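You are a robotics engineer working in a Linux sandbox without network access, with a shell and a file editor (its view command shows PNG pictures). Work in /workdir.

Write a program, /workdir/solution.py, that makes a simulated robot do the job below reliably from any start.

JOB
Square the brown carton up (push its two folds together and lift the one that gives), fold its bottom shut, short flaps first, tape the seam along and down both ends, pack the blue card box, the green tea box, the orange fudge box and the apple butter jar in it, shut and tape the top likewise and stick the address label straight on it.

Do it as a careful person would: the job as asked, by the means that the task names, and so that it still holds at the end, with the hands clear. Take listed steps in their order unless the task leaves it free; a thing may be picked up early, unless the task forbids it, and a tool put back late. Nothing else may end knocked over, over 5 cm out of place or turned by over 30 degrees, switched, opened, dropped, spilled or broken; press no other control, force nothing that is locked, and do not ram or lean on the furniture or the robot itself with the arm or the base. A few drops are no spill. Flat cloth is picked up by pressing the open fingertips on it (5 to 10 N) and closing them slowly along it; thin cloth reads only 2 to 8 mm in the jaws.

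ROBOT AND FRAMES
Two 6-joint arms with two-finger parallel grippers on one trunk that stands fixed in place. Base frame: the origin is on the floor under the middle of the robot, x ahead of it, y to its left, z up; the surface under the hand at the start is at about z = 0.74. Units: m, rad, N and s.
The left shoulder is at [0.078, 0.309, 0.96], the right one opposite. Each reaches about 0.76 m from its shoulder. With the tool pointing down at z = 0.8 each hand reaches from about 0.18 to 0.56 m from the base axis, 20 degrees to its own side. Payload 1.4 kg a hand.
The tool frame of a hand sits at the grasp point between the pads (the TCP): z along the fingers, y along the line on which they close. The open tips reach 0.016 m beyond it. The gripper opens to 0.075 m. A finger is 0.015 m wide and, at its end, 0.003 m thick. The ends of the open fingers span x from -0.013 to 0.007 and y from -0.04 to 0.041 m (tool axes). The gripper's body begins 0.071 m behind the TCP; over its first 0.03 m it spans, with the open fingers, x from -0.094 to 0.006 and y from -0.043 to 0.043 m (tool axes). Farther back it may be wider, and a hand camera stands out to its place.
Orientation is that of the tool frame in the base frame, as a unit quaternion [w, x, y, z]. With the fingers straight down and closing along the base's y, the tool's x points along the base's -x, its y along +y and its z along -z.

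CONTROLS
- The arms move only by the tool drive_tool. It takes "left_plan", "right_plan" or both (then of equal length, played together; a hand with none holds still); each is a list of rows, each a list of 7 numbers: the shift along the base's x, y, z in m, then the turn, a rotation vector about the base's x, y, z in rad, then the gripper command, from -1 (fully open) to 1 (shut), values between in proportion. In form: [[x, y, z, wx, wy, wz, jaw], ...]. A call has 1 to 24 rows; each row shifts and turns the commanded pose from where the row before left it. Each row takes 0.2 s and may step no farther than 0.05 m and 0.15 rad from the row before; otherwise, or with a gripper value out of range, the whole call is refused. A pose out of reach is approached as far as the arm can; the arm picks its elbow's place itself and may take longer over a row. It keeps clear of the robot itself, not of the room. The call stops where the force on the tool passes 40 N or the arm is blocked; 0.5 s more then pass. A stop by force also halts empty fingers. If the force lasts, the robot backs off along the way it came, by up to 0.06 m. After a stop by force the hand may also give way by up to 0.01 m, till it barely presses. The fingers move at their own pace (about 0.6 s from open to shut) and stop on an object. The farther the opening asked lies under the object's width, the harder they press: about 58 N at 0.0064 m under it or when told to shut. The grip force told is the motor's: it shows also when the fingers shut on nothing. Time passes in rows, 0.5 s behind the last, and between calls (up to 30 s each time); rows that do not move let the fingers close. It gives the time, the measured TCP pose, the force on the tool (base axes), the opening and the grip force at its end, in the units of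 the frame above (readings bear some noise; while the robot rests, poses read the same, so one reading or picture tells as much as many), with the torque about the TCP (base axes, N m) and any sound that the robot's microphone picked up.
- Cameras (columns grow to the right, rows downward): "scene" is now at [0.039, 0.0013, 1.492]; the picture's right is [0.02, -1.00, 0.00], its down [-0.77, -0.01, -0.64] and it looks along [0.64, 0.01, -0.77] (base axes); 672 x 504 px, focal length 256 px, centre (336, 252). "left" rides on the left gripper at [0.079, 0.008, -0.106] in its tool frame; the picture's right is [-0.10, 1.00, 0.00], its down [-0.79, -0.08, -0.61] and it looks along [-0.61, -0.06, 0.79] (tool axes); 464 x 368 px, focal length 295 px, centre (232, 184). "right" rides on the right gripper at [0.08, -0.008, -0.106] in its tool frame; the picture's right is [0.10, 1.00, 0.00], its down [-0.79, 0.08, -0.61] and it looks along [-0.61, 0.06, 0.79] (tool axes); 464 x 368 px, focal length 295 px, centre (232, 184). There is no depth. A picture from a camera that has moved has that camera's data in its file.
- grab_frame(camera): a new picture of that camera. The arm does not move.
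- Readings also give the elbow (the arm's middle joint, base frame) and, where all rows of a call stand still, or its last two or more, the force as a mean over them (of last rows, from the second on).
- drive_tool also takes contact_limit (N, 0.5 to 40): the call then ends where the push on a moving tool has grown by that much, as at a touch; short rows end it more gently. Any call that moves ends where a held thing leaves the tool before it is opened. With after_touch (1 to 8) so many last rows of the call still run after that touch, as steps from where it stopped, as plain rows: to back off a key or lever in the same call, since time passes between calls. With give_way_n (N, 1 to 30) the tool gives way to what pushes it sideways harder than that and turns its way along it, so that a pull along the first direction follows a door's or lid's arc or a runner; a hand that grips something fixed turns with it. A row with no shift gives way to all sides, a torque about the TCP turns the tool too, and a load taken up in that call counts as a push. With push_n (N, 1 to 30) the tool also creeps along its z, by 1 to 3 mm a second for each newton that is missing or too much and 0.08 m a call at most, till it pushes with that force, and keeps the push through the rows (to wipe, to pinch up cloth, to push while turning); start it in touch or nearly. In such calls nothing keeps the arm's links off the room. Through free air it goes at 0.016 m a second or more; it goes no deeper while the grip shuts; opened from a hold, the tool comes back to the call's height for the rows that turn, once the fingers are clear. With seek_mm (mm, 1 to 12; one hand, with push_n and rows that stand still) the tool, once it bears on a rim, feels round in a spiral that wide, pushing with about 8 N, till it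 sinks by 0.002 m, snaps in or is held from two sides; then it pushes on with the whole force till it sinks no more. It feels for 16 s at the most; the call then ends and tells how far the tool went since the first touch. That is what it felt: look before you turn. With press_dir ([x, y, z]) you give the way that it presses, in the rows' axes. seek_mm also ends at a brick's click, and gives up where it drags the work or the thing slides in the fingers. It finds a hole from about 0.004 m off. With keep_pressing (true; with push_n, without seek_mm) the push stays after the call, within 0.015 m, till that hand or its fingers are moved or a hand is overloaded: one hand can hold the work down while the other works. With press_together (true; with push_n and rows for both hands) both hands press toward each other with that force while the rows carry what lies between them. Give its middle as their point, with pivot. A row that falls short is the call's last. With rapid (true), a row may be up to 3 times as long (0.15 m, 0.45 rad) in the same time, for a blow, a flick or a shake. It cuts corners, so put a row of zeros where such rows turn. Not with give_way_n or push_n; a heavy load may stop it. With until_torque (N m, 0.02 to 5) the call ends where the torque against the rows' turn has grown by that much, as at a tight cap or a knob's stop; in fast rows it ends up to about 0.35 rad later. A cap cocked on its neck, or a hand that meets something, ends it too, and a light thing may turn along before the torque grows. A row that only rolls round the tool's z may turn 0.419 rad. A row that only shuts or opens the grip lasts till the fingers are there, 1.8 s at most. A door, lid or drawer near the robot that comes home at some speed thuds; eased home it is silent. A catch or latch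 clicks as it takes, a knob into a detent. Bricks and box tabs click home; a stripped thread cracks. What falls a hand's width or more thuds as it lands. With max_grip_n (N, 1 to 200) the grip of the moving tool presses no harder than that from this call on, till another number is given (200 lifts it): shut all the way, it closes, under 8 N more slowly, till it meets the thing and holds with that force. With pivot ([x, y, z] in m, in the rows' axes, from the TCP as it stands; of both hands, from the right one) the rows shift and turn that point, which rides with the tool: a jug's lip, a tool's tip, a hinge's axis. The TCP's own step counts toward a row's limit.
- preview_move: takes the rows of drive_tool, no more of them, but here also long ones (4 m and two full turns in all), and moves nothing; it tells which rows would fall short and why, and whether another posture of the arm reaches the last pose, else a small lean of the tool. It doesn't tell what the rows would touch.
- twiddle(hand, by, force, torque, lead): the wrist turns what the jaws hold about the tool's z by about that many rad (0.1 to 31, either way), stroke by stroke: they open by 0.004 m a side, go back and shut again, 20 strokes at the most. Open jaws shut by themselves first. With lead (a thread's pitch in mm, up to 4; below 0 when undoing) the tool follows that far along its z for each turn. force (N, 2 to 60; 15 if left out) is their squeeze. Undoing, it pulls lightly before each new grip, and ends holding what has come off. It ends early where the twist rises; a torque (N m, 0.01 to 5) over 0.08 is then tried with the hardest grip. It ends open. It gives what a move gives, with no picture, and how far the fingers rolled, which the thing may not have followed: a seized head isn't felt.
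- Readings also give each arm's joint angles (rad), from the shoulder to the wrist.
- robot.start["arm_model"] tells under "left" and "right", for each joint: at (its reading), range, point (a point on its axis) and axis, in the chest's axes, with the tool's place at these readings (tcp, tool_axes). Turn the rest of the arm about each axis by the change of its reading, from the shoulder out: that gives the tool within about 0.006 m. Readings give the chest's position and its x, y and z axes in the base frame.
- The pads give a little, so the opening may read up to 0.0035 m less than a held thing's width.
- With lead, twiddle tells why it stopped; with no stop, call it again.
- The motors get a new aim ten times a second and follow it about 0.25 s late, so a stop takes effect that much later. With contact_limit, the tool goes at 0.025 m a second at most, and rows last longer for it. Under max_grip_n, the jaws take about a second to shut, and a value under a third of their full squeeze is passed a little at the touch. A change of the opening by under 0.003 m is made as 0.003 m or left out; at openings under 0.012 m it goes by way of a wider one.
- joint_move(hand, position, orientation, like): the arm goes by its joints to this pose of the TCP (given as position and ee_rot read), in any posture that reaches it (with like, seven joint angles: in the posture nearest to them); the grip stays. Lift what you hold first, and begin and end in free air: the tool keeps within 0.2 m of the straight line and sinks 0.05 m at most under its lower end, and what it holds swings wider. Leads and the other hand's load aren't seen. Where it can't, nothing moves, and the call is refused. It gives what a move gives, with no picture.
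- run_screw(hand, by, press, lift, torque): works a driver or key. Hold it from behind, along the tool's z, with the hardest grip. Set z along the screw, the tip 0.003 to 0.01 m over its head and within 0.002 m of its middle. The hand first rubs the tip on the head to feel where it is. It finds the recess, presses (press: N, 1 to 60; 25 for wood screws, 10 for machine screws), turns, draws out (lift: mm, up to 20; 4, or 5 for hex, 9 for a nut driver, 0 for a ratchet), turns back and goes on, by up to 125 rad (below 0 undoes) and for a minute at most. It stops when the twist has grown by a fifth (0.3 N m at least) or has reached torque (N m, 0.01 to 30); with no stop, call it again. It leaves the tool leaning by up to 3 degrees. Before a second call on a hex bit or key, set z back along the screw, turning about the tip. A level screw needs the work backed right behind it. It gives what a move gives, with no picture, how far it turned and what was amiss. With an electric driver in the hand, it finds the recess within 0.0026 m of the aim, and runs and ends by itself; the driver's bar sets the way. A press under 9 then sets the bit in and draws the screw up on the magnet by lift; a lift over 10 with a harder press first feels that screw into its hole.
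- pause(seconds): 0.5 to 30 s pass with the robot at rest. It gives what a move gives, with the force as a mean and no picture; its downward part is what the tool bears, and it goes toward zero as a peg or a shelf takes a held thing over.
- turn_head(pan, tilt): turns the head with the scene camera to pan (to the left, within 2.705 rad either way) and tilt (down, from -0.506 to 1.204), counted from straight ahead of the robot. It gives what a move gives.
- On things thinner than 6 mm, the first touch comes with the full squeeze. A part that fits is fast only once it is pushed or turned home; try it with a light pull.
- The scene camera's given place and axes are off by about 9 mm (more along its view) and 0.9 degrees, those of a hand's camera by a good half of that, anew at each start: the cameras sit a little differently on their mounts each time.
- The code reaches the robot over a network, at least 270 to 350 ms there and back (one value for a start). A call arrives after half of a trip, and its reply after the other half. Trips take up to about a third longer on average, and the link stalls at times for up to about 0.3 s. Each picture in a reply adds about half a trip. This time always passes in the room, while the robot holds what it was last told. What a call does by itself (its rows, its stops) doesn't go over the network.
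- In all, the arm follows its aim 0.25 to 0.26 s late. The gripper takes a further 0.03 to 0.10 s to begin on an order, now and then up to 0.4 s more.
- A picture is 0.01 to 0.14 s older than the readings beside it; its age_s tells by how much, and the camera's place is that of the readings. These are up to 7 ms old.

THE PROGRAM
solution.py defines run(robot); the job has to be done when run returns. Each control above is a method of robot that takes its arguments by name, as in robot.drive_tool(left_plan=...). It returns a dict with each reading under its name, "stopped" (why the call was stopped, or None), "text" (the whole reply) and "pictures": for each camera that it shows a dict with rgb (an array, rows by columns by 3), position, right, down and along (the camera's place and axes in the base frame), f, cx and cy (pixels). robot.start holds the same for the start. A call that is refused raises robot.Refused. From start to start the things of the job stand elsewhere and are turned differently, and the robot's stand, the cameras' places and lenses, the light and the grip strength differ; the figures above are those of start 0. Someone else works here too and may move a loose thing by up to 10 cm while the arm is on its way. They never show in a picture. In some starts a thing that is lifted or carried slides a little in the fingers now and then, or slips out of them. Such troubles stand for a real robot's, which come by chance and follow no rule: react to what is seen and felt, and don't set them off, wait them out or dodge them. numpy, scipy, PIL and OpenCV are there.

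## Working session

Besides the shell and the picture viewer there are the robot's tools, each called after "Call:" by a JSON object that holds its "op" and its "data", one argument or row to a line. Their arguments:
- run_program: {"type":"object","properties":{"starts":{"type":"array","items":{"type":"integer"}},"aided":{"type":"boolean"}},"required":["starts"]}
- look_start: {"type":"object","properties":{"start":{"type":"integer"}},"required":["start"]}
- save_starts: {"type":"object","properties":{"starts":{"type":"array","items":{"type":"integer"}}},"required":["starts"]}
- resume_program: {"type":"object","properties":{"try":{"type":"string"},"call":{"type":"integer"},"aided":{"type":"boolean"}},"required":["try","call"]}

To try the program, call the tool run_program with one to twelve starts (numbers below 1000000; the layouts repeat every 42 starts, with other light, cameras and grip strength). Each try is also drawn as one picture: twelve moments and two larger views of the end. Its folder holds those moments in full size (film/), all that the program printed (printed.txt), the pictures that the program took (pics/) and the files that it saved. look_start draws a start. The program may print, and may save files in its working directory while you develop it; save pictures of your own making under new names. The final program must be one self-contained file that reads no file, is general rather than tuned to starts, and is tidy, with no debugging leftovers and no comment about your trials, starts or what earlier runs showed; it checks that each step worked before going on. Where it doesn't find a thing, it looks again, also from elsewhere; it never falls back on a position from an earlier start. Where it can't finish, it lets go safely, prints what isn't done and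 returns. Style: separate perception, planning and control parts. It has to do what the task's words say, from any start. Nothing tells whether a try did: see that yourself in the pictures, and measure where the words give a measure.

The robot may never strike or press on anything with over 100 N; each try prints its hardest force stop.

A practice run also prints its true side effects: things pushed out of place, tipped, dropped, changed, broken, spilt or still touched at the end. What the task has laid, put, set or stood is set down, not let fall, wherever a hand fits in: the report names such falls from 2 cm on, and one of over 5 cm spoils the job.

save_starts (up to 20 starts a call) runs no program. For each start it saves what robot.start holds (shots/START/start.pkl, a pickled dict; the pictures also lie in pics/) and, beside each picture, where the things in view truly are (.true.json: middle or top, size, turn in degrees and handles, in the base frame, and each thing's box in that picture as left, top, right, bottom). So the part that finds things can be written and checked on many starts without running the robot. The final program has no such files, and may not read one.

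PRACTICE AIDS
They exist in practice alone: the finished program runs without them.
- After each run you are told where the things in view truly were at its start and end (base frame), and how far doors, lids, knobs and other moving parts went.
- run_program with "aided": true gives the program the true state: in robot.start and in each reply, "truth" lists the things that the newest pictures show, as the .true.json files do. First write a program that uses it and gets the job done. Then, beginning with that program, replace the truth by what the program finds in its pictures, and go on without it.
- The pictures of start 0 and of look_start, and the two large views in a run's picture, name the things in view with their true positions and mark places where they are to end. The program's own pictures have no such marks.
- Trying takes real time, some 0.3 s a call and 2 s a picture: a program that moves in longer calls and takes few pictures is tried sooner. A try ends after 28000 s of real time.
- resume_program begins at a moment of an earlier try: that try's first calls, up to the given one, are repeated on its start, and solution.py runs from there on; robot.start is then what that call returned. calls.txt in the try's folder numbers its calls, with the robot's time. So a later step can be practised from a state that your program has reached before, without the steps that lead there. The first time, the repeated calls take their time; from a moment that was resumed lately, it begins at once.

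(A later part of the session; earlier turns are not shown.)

```bash
cd /workdir && cat src/50_planning.py && cat trc.py t_fold.py
```

```text
# ======================================================================================
# Planning: paths, reach and clearance
# ======================================================================================

@dataclass
class Path:
    """Course of one spot of a hand, with the tool's axes, the opening and the push at each key.

    Arrays with one more leading axis hold variants of the same course.
    """
    arm: Arm
    points: np.ndarray
    turns: np.ndarray
    gaps: np.ndarray = 0.0
    pushes: np.ndarray = (0, 0, 0)
    spot: np.ndarray = tuple(TIP)
    held: np.ndarray = None             # points, in the tool frame, of what the hand holds

    def __post_init__(self):
        self.spot = np.asarray(self.spot, float)
        shape = np.broadcast_shapes((1,), np.shape(self.points)[:-1], np.shape(self.turns)[:-2],
                                    np.shape(self.gaps), np.shape(self.pushes)[:-1])
        for name, tail in (('points', (3,)), ('turns', (3, 3)), ('gaps', ()), ('pushes', (3,))):
            setattr(self, name, np.broadcast_to(np.asarray(getattr(self, name), float), shape + tail))

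    def __len__(self):
        return len(self.points)

    def __getitem__(self, keys):
        return replace(self, points=self.points[keys], turns=self.turns[keys],
                       gaps=self.gaps[keys], pushes=self.pushes[keys])

    def __add__(self, later):
        """This course and then a later one, both told by the later one's spot."""
        first = replace(self, points=self.tcp() + self.turns @ later.spot)
        return replace(later, **{name: np.concatenate([getattr(first, name), getattr(later, name)])
                                 for name in ('points', 'turns', 'gaps', 'pushes')})

    def tcp(self):
        return self.points - self.turns @ self.spot

    def shifted(self, shift, **changes):
        return replace(self, points=self.points + shift, **changes)

    def within(self, frame):
        """The course, told in a frame or in one frame for each key, in the base frame."""
        return replace(self, points=frame.place(self.points), turns=frame.axes @ self.turns,
                       pushes=turned(frame.axes, self.pushes))

    def joints(self):
        return self.arm.solve(self.tcp(), self.turns)

    def aims(self):
        """Joint angles to command so that the soft joints give the pushes, and their margin."""
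        joints, margin = self.joints()
        if self.pushes.any():
            joints = joints + turned(self.arm.jacobian(joints, self.spot), self.pushes) / Arm.STIFFNESS
            margin = np.minimum(margin, np.minimum(joints - Arm.LOW, Arm.HIGH - joints).min(-1))
        return joints, margin

    def steps(self, step):
        """How many rows each leg between two keys needs."""
        return np.ceil(np.max([length(np.diff(self.points, axis=0)) / step,
                               length(turn_between(self.turns[:-1], self.turns[1:])) / min(0.13, 8 * step),
                               length(np.diff(self.pushes, axis=0)) / 2.5,
                               np.ones(len(self) - 1)], 0) - 1e-6).astype(int)

    def divided(self, counts):
        """The course after its first key, with each leg cut into so many equal parts."""
        leg = np.repeat(np.arange(len(counts)), counts)
        part = np.concatenate([np.arange(1, n + 1) / n for n in counts])[:, None]
        swing = turn_between(self.turns[leg], self.turns[leg + 1]) * part

        def between(values):
            return values[leg] + (values[leg + 1] - values[leg]) * part
        return replace(self, points=between(self.points), turns=turn_of(swing) @ self.turns[leg],
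                       gaps=between(self.gaps[:, None])[:, 0], pushes=between(self.pushes))

    def swept(self):
        """Balls (x, y, z, radius) that the arm fills along the course."""
        centres, radii = self.arm.balls(self.joints()[0], self.gaps.max(), self.held)
        return np.c_[centres.reshape(-1, 3), np.tile(radii, len(self))]


@dataclass
class Room:
    """What an arm has to keep clear of. Finger ends and held things may meet the touched boxes."""
    boxes: list
    touched: list
    balls: list = ()                    # of the other arm: a radius and a tree of centres for each size

    MARGIN, SELF_MARGIN = 0.03, 0.016   # what is liked, and what the robot keeps between its arms

    def holding(self, *boxes):
        return replace(self, boxes=[*self.boxes, *boxes])

    def touching(self, *boxes):
        return replace(self, touched=[*self.touched, *boxes])

    def solid(self):
        return replace(self.holding(*self.touched), touched=[])

    def beside(self, *paths):
        """The room with the other arm on the given paths."""
        balls = np.vstack([np.empty((0, 4))] + [path.swept() for path in paths])
        sizes = np.ceil(balls[:, 3] / 0.0045) * 0.0045
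        return replace(self, balls=[(balls[sizes == size, 3].max(), cKDTree(balls[sizes == size, :3]))
                                    for size in np.unique(sizes)])

    def space(self, points):
        """How far points stay from what may not be touched."""
        return np.min([box.distance(points) for box in (PLATFORM, *self.boxes)], 0)

    def clearance(self, arm, joints, gap=0.0, held=None, aims=None):
        centres, radii = arm.balls(joints, gap, held)
        shy = np.ones(len(radii), bool)
        shy[:FINGER_BALLS] = shy[len(HAND):-len(Arm.RADII)] = False
        least = arm.leeway(joints if aims is None else aims, gap, held)
        for boxes, some in ((self.boxes, slice(None)), (self.touched, shy)):
            for box in boxes:
                least = np.minimum(least, (box.distance(centres[..., some, :]) - radii[some]).min(-1))
        for radius, tree in self.balls:
            apart = tree.query(centres, distance_upper_bound=radius + 0.09)[0]
            least = np.minimum(least, (apart - radii).min(-1) - radius - self.SELF_MARGIN)
        return least

    def route(self, arm, start, goal, gap, held):
        """Postures, ending with the goal, between which the arm can go straight in joint space."""
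        weights = V(0.4, 0.4, 0.3, 0.22, 0.18, 0.12)
        ends = np.array([start, goal])
        at_ends = self.clearance(arm, ends, gap, held) - 0.002

        def apart(first, second):
            return length((first - second) * weights)

        def free(first, second, widening):
            first, second = np.broadcast_arrays(np.atleast_2d(first), np.atleast_2d(second))
            parts = np.linspace(0, 1, int(apart(first, second).max() / 0.02) + 3)[:, None]
            postures = first[:, None] + (second - first)[:, None] * parts
            wanted = np.minimum(self.MARGIN, (at_ends + widening * apart(postures[..., None, :], ends)).min(-1))
            return (self.clearance(arm, postures, gap, held) >= wanted).all(-1)

        if free(start, goal, 0.15)[0]:
            return [goal]
        random = np.random.default_rng(0)
        for widening, spread in itertools.product((0.15, 0.06, 0.01), (0.25, 0.45, 0.7, 0.35)):
            vias = start + (goal - start) * random.uniform(-0.2, 1.2, (160, 1)).clip(0, 1)
            vias = vias + spread * (random.normal(size=(160, 6)) - V(0, 0.6, 0.3, 0, 0, 0))
            vias = vias.clip(Arm.LOW + (0.1, 0.5, 0.5, 0.1, 0.4, 0.1), Arm.HIGH - (0.1, 0.1, 0.3, 0.1, 0.4, 0.1))
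            vias = vias[(arm.solve(*arm.chain(vias)[:2])[1] > 0.05)
                        & (self.clearance(arm, vias, gap, held) > self.MARGIN)][:60]
            if not len(vias):
                continue
            first, last = vias[free(start, vias, widening)], vias[free(goal, vias, widening)]
            ways = apart(start, first)[:, None] + apart(first[:, None], last) + apart(last, goal)
            i, j = np.unravel_index(np.argsort(ways, None)[:60], ways.shape)
            for k in np.flatnonzero(free(first[i], last[j], widening))[:1] if len(i) else ():
                return [first[i[k]], last[j[k]], goal]
        raise Setback(f'the {arm.name} arm finds no free way')


@dataclass
class Plan:
    """The paths of a step, what they cost, and the points through which its things are moved."""
    paths: list = field(default_factory=list)
    cost: float = 0.0
    moved: list = field(default_factory=list)

    def __iter__(self):
        return iter(self.paths)

    def __add__(self, other):
        return Plan(self.paths + other.paths, self.cost + other.cost, self.moved + other.moved)

    def swept(self):
        """Balls (x, y, z, radius) that arms and things fill in this step."""
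        return np.vstack([path.swept() for path in self.paths]
                         + [np.c_[points.reshape(-1, 3), np.zeros(points.size // 3)] for points in self.moved])


def choices(*values):
    """Every combination of the values given, as columns that broadcast against a path's keys."""
    return np.array(list(itertools.product(*values)), float).T[..., None]


def tightness(clearance):
    return np.where(clearance > 0, 6 * np.maximum(1 - clearance / Room.MARGIN, 0) ** 2, np.inf)


def choose(costs, *phases):
    """The variant that is best in reach, clearance and its own cost over phases of room and path."""
    arm = phases[0][1].arm
    margin = np.min([path.aims()[1].min(-1) for _, path in phases], 0)
    costs = np.ravel(costs) + 4 * np.maximum(1 - margin / 0.25, 0) ** 2
    order = [i for i in np.argsort(costs) if margin[i] > 0.02]
    choice, lowest = None, np.inf
    for some in (order[i:i + 12] for i in range(0, len(order), 12)):
        if costs[some[0]] >= lowest - 0.1:
            break
        clear = np.min([room.clearance(arm, path[some].joints()[0], path.gaps.max(), path.held, path[some].aims()[0]).min(-1)
                        for room, path in phases], 0)
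        total = costs[some] + tightness(clear)
        if total.min() < lowest:
            choice, lowest = some[total.argmin()], total.min()
    if choice is None:
        raise Setback(f'the {arm.name} hand has no {"room" if order else "reach"} for the move')
    return Plan([path[choice] for _, path in phases], lowest)


def sweep(room, points):
    """The plan of moving a thing through the given points."""
    cost = float(tightness(room.space(points).min() - Carton.CARD))      # flat card may lie between the points
    if cost == np.inf:
        raise Setback('there is no room to move the thing')
    return Plan([], cost, [points])


def cheapest(options, planner, compare=10):
    """The best option and its plan among the first few, by their own costs, that can be planned."""
    plans, trouble = [], Setback('there is no place for the move')
    for cost, option in sorted(options, key=lambda pair: pair[0]):
        try:
            plans.append((option, planner(option) + Plan(cost=cost)))
        except Setback as setback:
            trouble = setback
        if len(plans) == compare:
            break
    if not plans:
        raise trouble
    return min(plans, key=lambda pair: pair[1].cost)


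def by_either_hand(planner):
    return cheapest([(0, arm) for arm in ARMS], planner)[1]


"""trc.py RUN START lo hi : tips in the carton's frame (as last known) per call"""
import core as c, dv, numpy as np, pickle, sys
from core import *
run,s,lo,hi=sys.argv[1],*map(int,sys.argv[2:5]); arms=[a for a in ARMS if len(sys.argv)<6 or a.name[0] in sys.argv[5]]
for st,L in dv.logs(run,s): pass
for k in pickle.load(open(f'runs/{run}_start{s}/calls.pkl','rb')):
    if not lo<=k[0]<=hi: continue
    if k[1]=='grab_frame': print(k[0],'pic'); continue
    e=[e for e in L if e['n']<k[0] and 'state' in e][-1:] or L[:1]
    v,S=dv.view_of(e[-1]); F=S.carton.rim if S.carton.standing else S.carton.frame; o=[]
    for a in arms:
        q=dv.joints(k[2],a); P=Frame(*a.chain(q)[:2]); R=F.axes.T@P.axes; tip=F.local(P.place(TIP))
        o+=[a.name[0],'%d,%d,%d'%tuple(tip*1000),'z%d,%d,%d'%tuple(R[:,2]*100),'g%.0f'%(k[2][a.name+'_finger_gap']*1000),'F%d,%d,%d'%tuple(F.axes.T@k[2][a.name+'_force'])]
    print(k[0],*o,k[2].get('heard') or '',(k[2].get('stopped') or '')[:60])
"""t_fold.py RUN near|far : angle/lever of the pushing fingertip per call"""
import dv,pickle,sys
from core import *
run,kind=sys.argv[1:3]
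for st,L in dv.logs(run):
    L=[e for e in L if 'state' in e]; out=[]; last=None; note0=None; F=None
    for n,name,r,note in pickle.load(open(f'runs/{run}_start{st}/calls.pkl','rb')):
        if not note.startswith('fold'): continue
        if name=='grab_frame':
            e=[e for e in L if e['n']==n][0]; S=loads(e['state']); F=S['scene'].carton.rim
            for a,x in zip(ARMS,S['errors']): a.errors=x
            continue
        if F is None or name!='drive_tool': continue
        P={a:Frame(*a.chain(dv.joints(r,a))[:2]) for a in ARMS}; g={a:r[a.name+'_finger_gap'] for a in ARMS}
        zr=F.axes.T@P[RIGHT].axes[:,2]; zl=F.axes.T@P[LEFT].axes[:,2]
        if not(g[RIGHT]>.07 and zr[0]>.45 and abs(zr[1])<.4): continue
        pr=F.local(P[RIGHT].place(V(0,-.0375,.016)))*1e3; pl=F.local(P[LEFT].place(V(0,.028,.016)))*1e3
        if length(pr-V(-60,0,30))>75: continue
        up=zl[2]<-.46
        if kind=='near' and not up: u,w,h=pr[0]+81.7,pr[2],pl
        elif kind=='far' and up: u,w,h=81.7-pl[0],pl[2],pr
        else: continue
        if last is None or n>last+4: out.append('\n%d %s %d:'%(st,note[9:12],n)); h0=h
        last=n; out.append('%d/%d'%(np.degrees(np.arctan2(u,w)),np.hypot(u,w))+('(%+d)'%(h-h0)[0] if abs((h-h0)[0])>5 else ''))
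    print(*out,end='')
```

```bash
cd /workdir && cat src/hook.py e_job.py && cat runs/095_start50/log.txt | head -50 && cat runs/095_start49/log.txt | head -40
```

```text
import pickle,base64,zlib,time,io,traceback
np.set_printoptions(precision=1,suppress=True,linewidth=200)
CHECK=None; STOP=None; ORACLE=True; TRIES=1; TILT=''; PEEK=''; FINE=''; FIX=''
class Dev:
    def __init__(s,robot):
        s.robot=robot; s.start=robot.start; s.Refused=robot.Refused; s.n=CHECK[1] if CHECK else 0; s.log=[]; s.calls=[]; s.last=dict(robot.start); s.truth={}; s.note=''; s.checks={}; s.job=None
    def __getattr__(s,name):
        def f(**k):
            r=getattr(s.robot,name)(**k); s.n+=1; s.last.update(r)
            if 'out of reach' in r.get('text',''): print([l[:400] for l in r['text'].split('\n') if 'reach' in l])
            if r.get('truth'): s.truth={t['name']:t for t in r['truth']}
            s.calls.append((s.n,name,{a:b for a,b in r.items() if a not in('pictures','truth','text')},s.note))
            if name=='grab_frame':
                d={a:b for a,b in s.last.items() if a not in('pictures','arm_model','text')}; p=dict(r['pictures'][k['camera']])
                p['rgb']=cv2.imencode('.png',p['rgb'])[1]; d.update(pic=p,camera=k['camera'],n=s.n,note=s.note)
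                if s.job: d['state']=dumps(dict(scene=s.job.eye.scene,unknowns=s.job.eye.calibration.unknowns,errors=[a.errors for a in ARMS],key=s.job.driver.key))
                s.log.append(d)
            return r
        return f
    def save(s):
        pickle.dump(s.log,open('log.pkl','wb')); pickle.dump(s.calls,open('calls.pkl','wb')); pickle.dump(s.checks,open('checks.pkl','wb'))
def dumps(obj):
    class P(pickle.Pickler):
        def persistent_id(s,o):
            if isinstance(o,Arm): return o.name.upper()
            if isinstance(o,Dev): return 'ROBOT'
            if isinstance(o,type) and globals().get(o.__name__) is o and o.__module__==Arm.__module__: return o.__name__
    f=io.BytesIO(); P(f).dump(obj); return zlib.compress(f.getvalue())
def loads(blob):
    class U(pickle.Unpickler):
        def persistent_load(s,k): return globals()[k]
    return U(io.BytesIO(zlib.decompress(blob))).load()
def true_carton(T,like):
    sides=['back','right','front','left'] if like.tail_shut else ['front','right','back','left']; lead,tail=('top','bottom') if like.tail_shut else ('bottom','top')
    now=lambda k:T.get('brown carton '+k,{}).get('now'); ch={}
    if now('left wall') is not None: sh=now('left wall')
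    elif now('back wall') is not None: sh=180-now('back wall')
    elif now('right wall') is not None: sh=now('right wall')
    else: sh=like.shear if not like.tail_shut else 90
    ch['shear']=180-sh if like.tail_shut else sh
    for k,s in zip(('near','right','far','left'),sides):
        if now(f'{s} {lead} flap') is not None: ch[k]=now(f'{s} {lead} flap')
    best=None
    for standing in(False,True):
        c=replace(like,standing=standing,**ch); o=replace(c,x=0,y=0,yaw=0); P=o.panels(); A=[];B=[]
        for i,s in enumerate(sides):
            hinge=P[4+i,:2].mean(0); wall=P[i]; ax=wall[3]-wall[0]; ax=ax/length(ax); top=wall[2:].mean(0)
            for k,p in((f'{s} {lead} flap',hinge),(f'{s} {tail} flap',top-ax*(.101-.004*(i%2))),(f'{s} wall',top-ax*.0505)):
                t=T.get('brown carton '+k)
                if t: A.append(p); B.append(t['pivot'] if 'flap' in k else t['centre'])
        w=P[sides.index('front')]; ax=(w[3]-w[0])/length(w[3]-w[0]); mid=w[2:].mean(0)-ax*.0505; u=(w[1]-w[0])/length(w[1]-w[0]); I=T.get('brown carton inside')
        if 'brown carton' in T: A.append(mid); B.append(T['brown carton']['centre'])
        if len(A)<4 and I:
            p=mid+.0817*np.cross(ax,u)+.045*ax*(-1 if like.tail_shut else 1); yaw=like.yaw+wrapped(I['yaw']+90-like.yaw,180)
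            for k in(-.1,.1): A.append(p+V(0,k,0)); B.append(I['top']+Rz(yaw)@V(0,k,0))
        elif len(A)==1:
            yaw=like.yaw+wrapped(T['brown carton']['yaw']+90-like.yaw,180); A=[mid+V(0,k,0) for k in(-.1,.1)]; B=[B[0]+Rz(yaw)@V(0,k,0) for k in(-.1,.1)]
        if len(A)<2: return None,9
        A,B=np.array(A),np.array(B); r=least_squares(lambda q:(Frame.level(*q,0).place(A)-B).ravel(),[like.x,like.y,like.yaw],x_scale=[1,1,300]); e=np.abs(r.fun).max()
        if best is None or e<best[1]: best=replace(c,x=r.x[0],y=r.x[1],yaw=r.x[2]),e
        if standing and len(A)>3:
            R=Rotation.align_vectors(B-B.mean(0),A-A.mean(0))[0].as_matrix(); foot=B.mean(0)+R@(V(-.083,0,TABLE_Z)-A.mean(0)); global TILT
            TILT='ypr %d,%d,%d'%tuple(Rotation.from_matrix(R).as_euler('ZYX',degrees=True))+' foot %d,%d,%d'%tuple((foot-TABLE_Z*UP)*1000)
    return best
def true_thing(T,like):
    if isinstance(like,Good) and like.name in T: t=T[like.name]; return replace(like,x=t['centre'][0],y=t['centre'][1],yaw=0 if like.round else t['yaw'])
    if isinstance(like,Gun) and 'red tape gun' in T: t=T['red tape gun']; c=V(*t['centre'])+Rz(t['yaw'])@V(.1405,-.0495,0); return Gun(c[0],c[1],t['yaw'])
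    if isinstance(like,Feeder) and 'address label' in T: t=T['address label']; c=V(*t['centre'])+Rz(t['yaw']+90)@V(.026,0,0); return Feeder(c[0],c[1],t['yaw']+90)
def brief(c): return '%.0f %.0f %.0f'%(c.x*1000,c.y*1000,c.yaw)+(' %s s%.0f [%.0f %.0f %.0f %.0f]'%('up' if c.standing else 'ly',c.shear,c.near,c.right,c.far,c.left) if isinstance(c,Carton) else '')
def diff(a,b): return 'none' if a is None else '%.0f,%.0f,%.0f'%((a.x-b.x)*1000,(a.y-b.y)*1000,wrapped(a.yaw-b.yaw,180))
import builtins
def print(*a,**k):
    s=' '.join(map(str,a)); open('log.txt','a').write(s+'\n')
    if PEEK or FINE or s[0] not in ' #': builtins.print(*(['@%d'%ROBOT.n] if s[0] not in ' #' else []),s[:700])
class DevEye(Eye):
    def thing(s,thing,view=None):
        try: seen=Eye.thing(s,thing,view)
        except Setback: seen=None
        t=true_thing(ROBOT.truth,thing)
        if t and (seen is None or seen.apart(t)>.006 or abs(wrapped(seen.yaw-t.yaw,180))>4 and not getattr(t,'round',0)): print(' ~',thing.name[:5],diff(seen,t))
        if seen is None and not(ORACLE and t): raise Setback('not seen')
        return t if ORACLE and t else seen
    def carton(s,shapes,view=None,**free):
        try: seen=Eye.carton(s,shapes,view,**free)
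        except Setback: seen=None
        t,e=true_carton(ROBOT.truth,replace(shapes[0],shear=seen.shear) if seen and free else shapes[0])
        if t: print(' C',brief(t),'res%.0f'%(e*1000) if e>.004 else '','~',diff(seen,t),'s%.0f'%seen.shear if seen and free else '')
        if seen is None and not(ORACLE and t): raise Setback('not seen')
        if ORACLE and t:
            like=seen if seen and seen.standing==t.standing else shapes[0]
            s.scene.carton=replace(like,x=t.x,y=t.y,yaw=t.yaw,standing=t.standing,shear=t.shear if free else like.shear)
        return s.scene.carton
    def confirm(s,thing,arm=None):
        try: Eye.confirm(s,thing,arm); moved=False
        except Setback: moved=True
        t,e=true_carton(ROBOT.truth,thing) if isinstance(thing,Carton) else (true_thing(ROBOT.truth,thing),0)
        if moved or t and t.apart(thing)>.006: print(' c',ROBOT.n,thing.name[:6],'MOVED' if moved else '',diff(t,thing),'res%.0f'%(e*1000) if e>.004 else '')
        if (moved if not(ORACLE and t) else t.apart(thing)>.014): raise Setback('moved')
    def gun_grasp(s,before):
        g=Eye.gun_grasp(s,before); print(' grasp',(g.origin-GUN_GRASP.origin)[0]*1000//1,np.degrees(turn_between(GUN_GRASP.axes,g.axes)[1])//1); return g
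def peek(d,tag,arms):
    ROBOT.grab_frame(camera='scene'); S=ROBOT.job.scene; t,e=true_carton(ROBOT.truth,S.carton); W=S.carton.frame.axes
    o=' '.join(a.name[0]+str(np.int32(np.round(W.T@d.error(a)*1000))).replace(' ',',').replace(',,',',').replace(',,',',').replace('[,','[') for a in arms)
    print('  ',ROBOT.n,tag,o,(brief(t) if e<.012 else TILT) if t else '','res%.0f'%(e*1000) if t and .012>e>.004 else '',*extra(d),*(d.heard-{''})); 
def extra(d):
    T=ROBOT.truth; S=ROBOT.job.scene; rim=S.carton.rim
    if d.load[RIGHT] and 'red tape gun' in T and d.key[RIGHT].spot[0]>.1:
        t=T['red tape gun']; G=d.pose(RIGHT).axes@GUN_GRASP.axes.T; v=V(*t['centre'])-t['handles'][0]; a=G@V(.0935,.017,0); G=turn_of(np.cross(a,v)/length(a)/length(v))@G
        c=true_carton(T,S.carton)[0]; rim=c.rim if c else rim; p=rim.local(V(*t['centre'])+G@V(.1405,-.0495,0))
        yield 'roller %d,%d,%d'%tuple(p*1000)+' off %d,%d,%d'%tuple(1000*rim.axes.T@(rim.place(p)-d.where(RIGHT,d.key[RIGHT].spot)))
    if ROBOT.note.startswith('pack'):
        t=T.get(ROBOT.note[9:])
        if t: yield 'good %d,%d,%d'%tuple(1000*S.carton.frame.local(V(*t['centre'])))+' y%d t%d'%(wrapped(t['yaw']-S.carton.yaw-90,180),t['tilt'])
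    if ROBOT.note.startswith('stick') and 'address label' in T:
        t=T['address label']; yield 'label %d,%d,%d'%tuple(1000*rim.local(V(*t['centre'])))+' y%d t%d'%(wrapped(t['yaw']-S.carton.yaw,180),t['tilt'])
def on(names): return any(ROBOT.note.startswith(k) for k in names.split(',') if k)
_follow,_command=Driver.follow,Driver.command
def follow(s,*paths,**k):
    import sys
    line=sys._getframe(1); s.inside=True
    try: _follow(s,*paths,**k)
    finally:
        s.inside=False
        if on(PEEK) and line.f_code.co_name!='relax': peek(s,([n for n,v in line.f_locals.items() if v is paths[0]]+['.'])[0],[p.arm for p in paths])
def command(s,paths,**k):
    _command(s,paths,**k)
    if on(FINE) and getattr(s,'inside',0): peek(s,'-',[p.arm for p in paths])
Driver.follow,Driver.command=follow,command
class DevJob(Job):
    def attempt(s,name,step):
        if s.skip and name!=s.skip: return True
        s.skip=None; ROBOT.note=name; s.eye.latest=None; s.driver.reading.pop('pictures',0); s.driver.reading.pop('truth',0); s.driver.reading.pop('arm_model',0)
        ROBOT.checks[name]=(ROBOT.n,dumps((s,[a.errors for a in ARMS])))
        if name==STOP: raise KeyboardInterrupt
        print('#',name,ROBOT.n,'%.0fs'%ROBOT.last['time']); s.TRIES=TRIES
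        return Job.attempt(s,name,step)
    def recover(s):
        if TRIES>1: Job.recover(s)
def run(robot):
    global ROBOT
    ROBOT=Dev(robot)
    if CHECK:
        job,errors=loads(base64.b64decode(CHECK[2])); job.skip=CHECK[0]
        for k,v in vars(DevJob(ROBOT)).items(): job.__dict__.setdefault(k,v)
        for k,v in vars(DevEye(job.driver)).items(): job.eye.__dict__.setdefault(k,v)
        job.driver.heard=set(); job.driver.__dict__.setdefault('bracing',None); ROBOT.job=job
        for a,e in zip(ARMS,errors): a.errors=e
        exec(FIX)
    else:
        job=DevJob(ROBOT); job.skip=None; job.eye=DevEye(job.driver)
    ROBOT.job=job
    try: job.run()
    except KeyboardInterrupt: pass
    except Exception: print(traceback.format_exc()[-900:])
    ROBOT.save()
# find the things 0 0s
 ~ label -7,0,1
 ~ apple -9,-0,-15
 C 380 -197 -6 ly s2 [0 0 0 0]  ~ -6,-2,1 
# make room 54 167s
 ~ blue  -6,-0,2
 ~ apple -9,-0,10
 c 76 apple   9,0,-10 
 ~ apple -10,-3,16
 C 379 -197 -6 ly s2 [0 0 0 0]  ~ -6,-2,1 
 c 120 carton  6,2,-1 
 C 431 -192 -0 ly s2 [0 0 0 0]  ~ -6,-0,0 
 c 140 tape g  -8,-6,-1 
# square the carton 153 398s
 C 431 -192 -0 ly s2 [0 0 0 0]  ~ -6,-0,0 
Trying to square the carton: the right hand met something.
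 C 445 -163 4 ly s5 [0 0 0 0]  ~ -3,-1,1 s5
 C 433 -189 -2 ly s2 [0 0 0 0]  ~ -6,1,0 
Trying to square the carton: the right hand met something.
 C 451 -158 -3 ly s3 [0 0 0 0]  ~ -3,-1,1 s3
 C 432 -188 -1 ly s2 [0 0 -1 0]  ~ -6,1,0 
Trying to square the carton: the right hand met something.
 C 432 -170 -6 ly s1 [0 0 0 0]  ~ -4,-2,2 s1
 C 430 -186 -2 ly s2 [0 0 0 0]  ~ -6,1,1 
Trying to square the carton: the right hand met something.
Not done: square the carton; stand it bottom up; fold the bottom shut; tape the bottom; lay it on its side; stand it upright; pack the blue card box; pack the green tea box; pack the orange fudge box; pack the apple butter jar; fold the top shut; tape the top; stick the label on; put the tape gun back.
# find the things 0 0s
 C 326 -112 19 ly s2 [0 0 0 0]  ~ -5,1,0 
# make room 51 150s
 ~ apple -6,-2,8
 C 327 -111 19 ly s2 [0 0 0 0]  ~ -5,1,0 
 C 429 -170 -2 ly s2 [0 0 0 0]  ~ -6,2,0 
 c 98 tape g  -8,-7,-2 
# square the carton 111 291s
 C 429 -170 -2 ly s2 [0 0 0 0]  ~ -5,2,0 
 C 443 -159 -3 ly s2 [0 0 0 0]  ~ -3,-1,1 s2
Trying to square the carton: the carton is not square.
 C 443 -159 -3 ly s2 [0 0 0 0]  ~ -3,-1,1 
 C 456 -155 -3 ly s7 [0 0 0 0]  ~ -5,0,1 s7
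Trying to square the carton: the carton is not square.
 C 456 -155 -3 ly s8 [0 0 0 0]  ~ -5,1,0 s8
 C 434 -174 -0 ly s8 [0 0 0 0]  ~ -7,2,-2 
 c 288 carton  7,-1,2 
Trying to square the carton: the right hand met something.
 C 450 -150 -2 ly s7 [0 0 0 0]  ~ -3,0,0 s7
 C 433 -173 -1 ly s7 [0 0 0 0]  ~ -7,6,-1 
 c 371 carton  7,-5,1 
 C 449 -103 -10 ly s7 [0 0 0 0]  ~ -3,2,0 s7
Trying to square the carton: the carton is not square.
Not done: square the carton; stand it bottom up; fold the bottom shut; tape the bottom; lay it on its side; stand it upright; pack the blue card box; pack the green tea box; pack the orange fudge box; pack the apple butter jar; fold the top shut; tape the top; stick the label on; put the tape gun back.
```

```bash
cd /workdir && cat dv.py && cat src/20_robot.py
```

```text
import pickle,glob,cv2,numpy as np
def logs(run,start='*'):
    for d in sorted(glob.glob(f'/workdir/runs/{run}_start{start}'),key=lambda d:int(d.split('start')[1])):
        try: L=pickle.load(open(d+'/log.pkl','rb'))
        except FileNotFoundError: continue
        for e in L: e['pic']['rgb']=cv2.imdecode(e['pic']['rgb'],1); e['T']={t['name']:t for t in e.get('truth') or []}
        yield int(d.split('start')[1]),L
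def mont(ims,c,name='a'):
    ims=list(ims)
    while len(ims)%c: ims.append(ims[0]*0)
    cv2.imwrite(f'/workdir/v/{name}.png',np.vstack([np.hstack(ims[i:i+c]) for i in range(0,len(ims),c)])[...,::-1])
def pose(e,a):
    from core import Frame,V,Rotation
    w,x,y,z=e[a.name+'_ee_rot']; return Frame(V(*e[a.name+'_position']),Rotation.from_quat([x,y,z,w]).as_matrix())
def joints(e,a): return np.array(e[a.name+'_joint angles'])[[0,1,3,4,5,6]]
np.set_printoptions(precision=1,suppress=True,linewidth=200)
def view_of(e):
    """the view and state that the program had at a logged picture"""
    import core as c
    c.ROBOT=None; S=c.loads(e['state']); cam=c.Camera.of(e['pic']); C=c.Calibration(); C.unknowns=S['unknowns']
    for a,x in zip(c.ARMS,S['errors']): a.errors=x
    if e['camera']=='scene':
        v=c.View(C.camera(cam),e['pic']['rgb']); v.hidden|=v.mask([c.PLATFORM.corners()],2)
        for a in c.ARMS: v.hide(*a.balls(joints(e,a),e[a.name+'_finger_gap']))
    else:
        a=c.LEFT if e['camera']=='left' else c.RIGHT; read=pose(e,a); true=c.Frame(*a.chain(joints(e,a))[:2])
        v=c.View(c.replace(cam,origin=true.place(read.local(cam.origin)),axes=true.axes@read.axes.T@cam.axes),e['pic']['rgb'])
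        x,r=a.balls(joints(e,a),e[a.name+'_finger_gap']); v.hide(x[:len(c.HAND)-5],r[:len(c.HAND)-5]-.004)
    return v,S['scene']
def overlay(v,rgb,things,z=2,dim=True):
    im=cv2.resize(rgb,None,fx=z,fy=z,interpolation=cv2.INTER_CUBIC)
    if dim: m=cv2.resize(np.uint8(v.hidden),None,fx=z,fy=z)>0; im[m]=im[m]//2+np.uint8([0,0,60])
    for t,col in things:
        for h in (t.hulls() if t else []): cv2.polylines(im,[cv2.convexHull(np.int32((v.project(h)+.5)*z*16-8))],True,col,1,cv2.LINE_AA,4)
    return im
def check(run,step):
    """the job as it stood at a checkpoint"""
    import core as c
    c.ROBOT=None; c.DevJob=type('DevJob',(c.Job,),{}); c.DevEye=type('DevEye',(c.Eye,),{})
    C=pickle.load(open(sorted(glob.glob('/workdir/runs/%s*'%run))[-1]+'/checks.pkl','rb')); k,=[k for k in C if k.startswith(step)]
    job,err=c.loads(C[k][1])
    for a,x in zip(c.ARMS,err): a.errors=x
    return job
# ======================================================================================
# Robot model
# ======================================================================================

DOWN = np.diag([-1.0, 1.0, -1.0])       # fingers down, closing along y, camera toward the robot
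TIP = V(0, 0, 0.016)                    # fingertips in the tool frame
OPEN = 0.075
PLATFORM = BASE.box((-0.3, -0.45, 0.6), (0.16, 0.45, 0.893))
TRUNK = BASE.box((-0.1, -0.06, 0.8), (0.055, 0.06, 1.6))

# Balls round one half of a hand: x, y, z, radius and the share of the opening added to y.
HALF_HAND = np.array(
    [(0, .001, .013, .004, .5), (-.002, .003, -.003, .007, .5), (-.004, .005, -.022, .01, .5),
     (-.005, .009, -.042, .012, .5), (-.028, .008, -.048, .012, .5), (-.006, .011, -.06, .013, .5),
     (-.035, .011, -.062, .012, .5), (-.062, .011, -.066, .01, .5)]
    + [ball for x in (-.009, -.044, -.079)
       for ball in ((x, .03, -.086, .017, 0), (x, .016, -.08, .012, .5))])
HAND = np.vstack([np.stack([HALF_HAND, HALF_HAND * (1, -1, 1, 1, -1)], 1).reshape(-1, 5),
                  [(-.044, 0, -.115, .032, 0), (-.044, 0, -.15, .032, 0), (.08, 0, -.11, .018, 0),
                   (.045, 0, -.115, .009, 0), (.015, 0, -.115, .009, 0)]])
# The ends of the shut fingers: back and front edge, half the thickness and z of some sections.
SECTIONS = [np.array([(x, y, z) for x in (back, front) for y in (-half, half)])
            for back, front, half, z in ((-.005, .005, .002, .016), (-.011, .006, .004, .006),
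                                         (-.028, .006, .011, -.019), (-.058, .006, .02, -.045))]
SHUT_FINGERS = [np.vstack(pair) for pair in zip(SECTIONS, SECTIONS[1:])]
FINGER_BALLS = 8                        # the first balls of HAND cover the ends of the fingers
CAMERA_BALL = len(HAND) - 3


class Arm:
    """Kinematics and bulk of one arm; every method also takes stacks of poses.

    Joints are told as the motors read them. The links stand otherwise, by their sag and by errors
    (of each joint's zero, then of the arm's place) that are found by calibration.
    """

    LOW = V(-2.583, -1.536, 0.035, -1.536, 0.035, -2.059)
    HIGH = V(3.019, 2.059, 3.054, 1.536, 3.107, 2.059)
    STIFFNESS = V(80, 80, 80, 10, 10, 10)
    FLEX = V(0, 0.0008, 0.0009, 0.007, 0.017, 0)
    UPPER, FORE, CRANK, LINK = 0.264, np.hypot(0.245, 0.06), np.arctan2(0.06, 0.245), 0.074
    WRIST_TO_TCP = V(0.0439, 0, 0.1663)
    RADII = V(0.032, 0.035, 0.04, 0.075, 0.05, 0.033, 0.036, 0.03, *[0.04] * 6)
    PARKED = V(-1.5, -0.4, 1.95, 0.9, np.pi / 2, 0)

    def __init__(self, name, side):
        self.name, self.side = name, side
        self.root = V(0.06, 0.3 * side, 0.96)
        self.errors = np.zeros(9)

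    def sag(self, joints):
        _, lift, bend, nod, sway, _ = np.moveaxis(joints, -1, 0)
        pitch = lift + bend + nod - np.pi / 2
        at_nod = np.cos(pitch) * (1.09 + 0.62 * np.sin(sway))
        at_bend = at_nod + 4.9 * np.sin(lift + bend - self.CRANK)
        return self.FLEX * np.stack([0 * lift, at_bend + 8.4 * np.sin(lift), at_bend, at_nod,
                                     0.62 * np.cos(sway) * np.sin(pitch), 0 * lift], -1)

    def chain(self, joints, errors=None):
        """TCP, tool axes, and a point on and the direction of each joint's axis."""
        errors = self.errors if errors is None else errors
        tcp, turn, points, axes = self.ideal(joints + errors[:6] + self.sag(joints))
        return tcp + errors[6:], turn, points + errors[6:], axes

    def ideal(self, joints):
        """The chain as the robot reckons it."""
        swing, lift, bend, nod, sway, roll = np.moveaxis(joints, -1, 0)[..., None]
        out = turned(Rz(np.degrees(-self.side * swing[..., 0])), V(1, 0, 0))
        across = np.cross(UP, out)
        shoulder = self.root + 0.02 * out
        elbow = shoulder + self.UPPER * (np.sin(lift) * out + np.cos(lift) * UP)
        fore = lift + bend - self.CRANK
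        knuckle = elbow + self.FORE * (np.sin(fore) * out + np.cos(fore) * UP)
        pitch = lift + bend + nod - np.pi / 2
        link, top = np.cos(pitch) * out - np.sin(pitch) * UP, np.sin(pitch) * out + np.cos(pitch) * UP
        wrist = knuckle + self.LINK * link
        z = np.sin(sway) * link - self.side * np.cos(sway) * across
        x = -np.cos(roll) * top - self.side * np.sin(roll) * np.cross(top, z)
        turn = np.stack([x, np.cross(z, x), z], -1)
        points = np.stack([self.root + 0 * out, shoulder, elbow, knuckle, wrist, wrist], -2)
        axes = np.stack([-self.side * UP + 0 * out, across, across, across,
                         self.side * top, -self.side * z], -2)
        return wrist + turn @ self.WRIST_TO_TCP, turn, points, axes

    def solve(self, tcp, turn):
        """Joint angles for a pose, and their margin from the limits (below 0: out of reach)."""
        wrist = tcp - turn @ self.WRIST_TO_TCP - self.root - self.errors[6:]
        swing = np.arctan2(wrist[..., 1], wrist[..., 0])
        out = vectors(np.cos(swing), np.sin(swing), 0)
        x, z = turn[..., 0], turn[..., 2]
        sway = np.arcsin(np.clip((z * np.cross(UP, out)).sum(-1), -1, 1))
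        pitch = np.arctan2(-z[..., 2], (z * out).sum(-1))
        far = length(wrist[..., :2]) - 0.02 - self.LINK * np.cos(pitch)
        high = wrist[..., 2] + self.LINK * np.sin(pitch)
        span = np.hypot(far, high)
        cosine = (span ** 2 - self.UPPER ** 2 - self.FORE ** 2) / (2 * self.UPPER * self.FORE)
        bend = np.arccos(np.clip(cosine, -1, 1))
        lift = np.arctan2(far, high) - np.arctan2(self.FORE * np.sin(bend),
                                                  self.UPPER + self.FORE * np.cos(bend))
        top = out * np.sin(pitch)[..., None] + UP * np.cos(pitch)[..., None]
        roll = np.arctan2((x * np.cross(top, z)).sum(-1), -(x * top).sum(-1))
        joints = np.stack([-self.side * swing, lift, bend + self.CRANK,
                           pitch - lift - bend - self.CRANK + np.pi / 2,
                           np.pi / 2 + self.side * sway, -self.side * roll], -1)
        joints = joints - self.errors[:6] - self.sag(joints)
        margin = np.minimum(joints - self.LOW, self.HIGH - joints).min(-1)
        margin = np.minimum(margin, (self.UPPER + self.FORE - 0.004 - span) * 10)
        return joints, np.minimum(margin, (length(wrist[..., :2]) - 0.08) * 5)

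    def jacobian(self, joints, spot):
        """Shift of a spot on the tool for each joint (6 by 3)."""
        tcp, turn, points, axes = self.chain(joints)
        return np.cross(axes, (tcp + turn @ spot)[..., None, :] - points)

    def balls(self, joints, gap=0.0, held=None, ideal=False):
        """Centres and radii of balls round the hand, what it holds and the arm, in this order."""
        tcp, turn, points, axes = self.ideal(joints) if ideal else self.chain(joints)
        carried = HAND[:, :4] + np.outer(HAND[:, 4], V(0, gap, 0, 0))
        if held is not None:
            carried = np.vstack([carried, np.c_[held, np.full(len(held), 0.004)]])
        _, shoulder, elbow, knuckle, wrist, _ = np.moveaxis(points, -2, 0)
        bow = np.cross(knuckle - elbow, axes[..., 2, :]) * 0.055 / self.FORE
        top = self.side * axes[..., 4, :]
        links = [wrist, (wrist + knuckle) / 2, knuckle, elbow, elbow + bow,
                 wrist + 0.04 * top, wrist + 0.07 * top, 0.75 * wrist + 0.25 * knuckle + 0.06 * top]
        links += [elbow + (knuckle - elbow) * t + bow * (1 - t) for t in (0.15, 0.35, 0.55, 0.75)]
        links += [shoulder + (elbow - shoulder) * t for t in (0.5, 0.75)]
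        centres = tcp[..., None, :] + carried[:, :3] @ np.swapaxes(turn, -1, -2)
        return (np.concatenate([centres, np.stack(links, -2)], -2),
                np.r_[carried[:, 3], self.RADII])

    def leeway(self, aims, gap=0.0, held=None):
        """How far a command stays from those that the robot, by its own reckoning, holds to meet its body."""
        centres, radii = self.balls(aims, gap, held, ideal=True)
        radii[CAMERA_BALL] += 0.012
        return (np.minimum(PLATFORM.distance(centres), TRUNK.distance(centres)) - radii).min(-1)


LEFT, RIGHT = ARMS = Arm('left', 1), Arm('right', -1)


def other(arm):
    return RIGHT if arm is LEFT else LEFT
```

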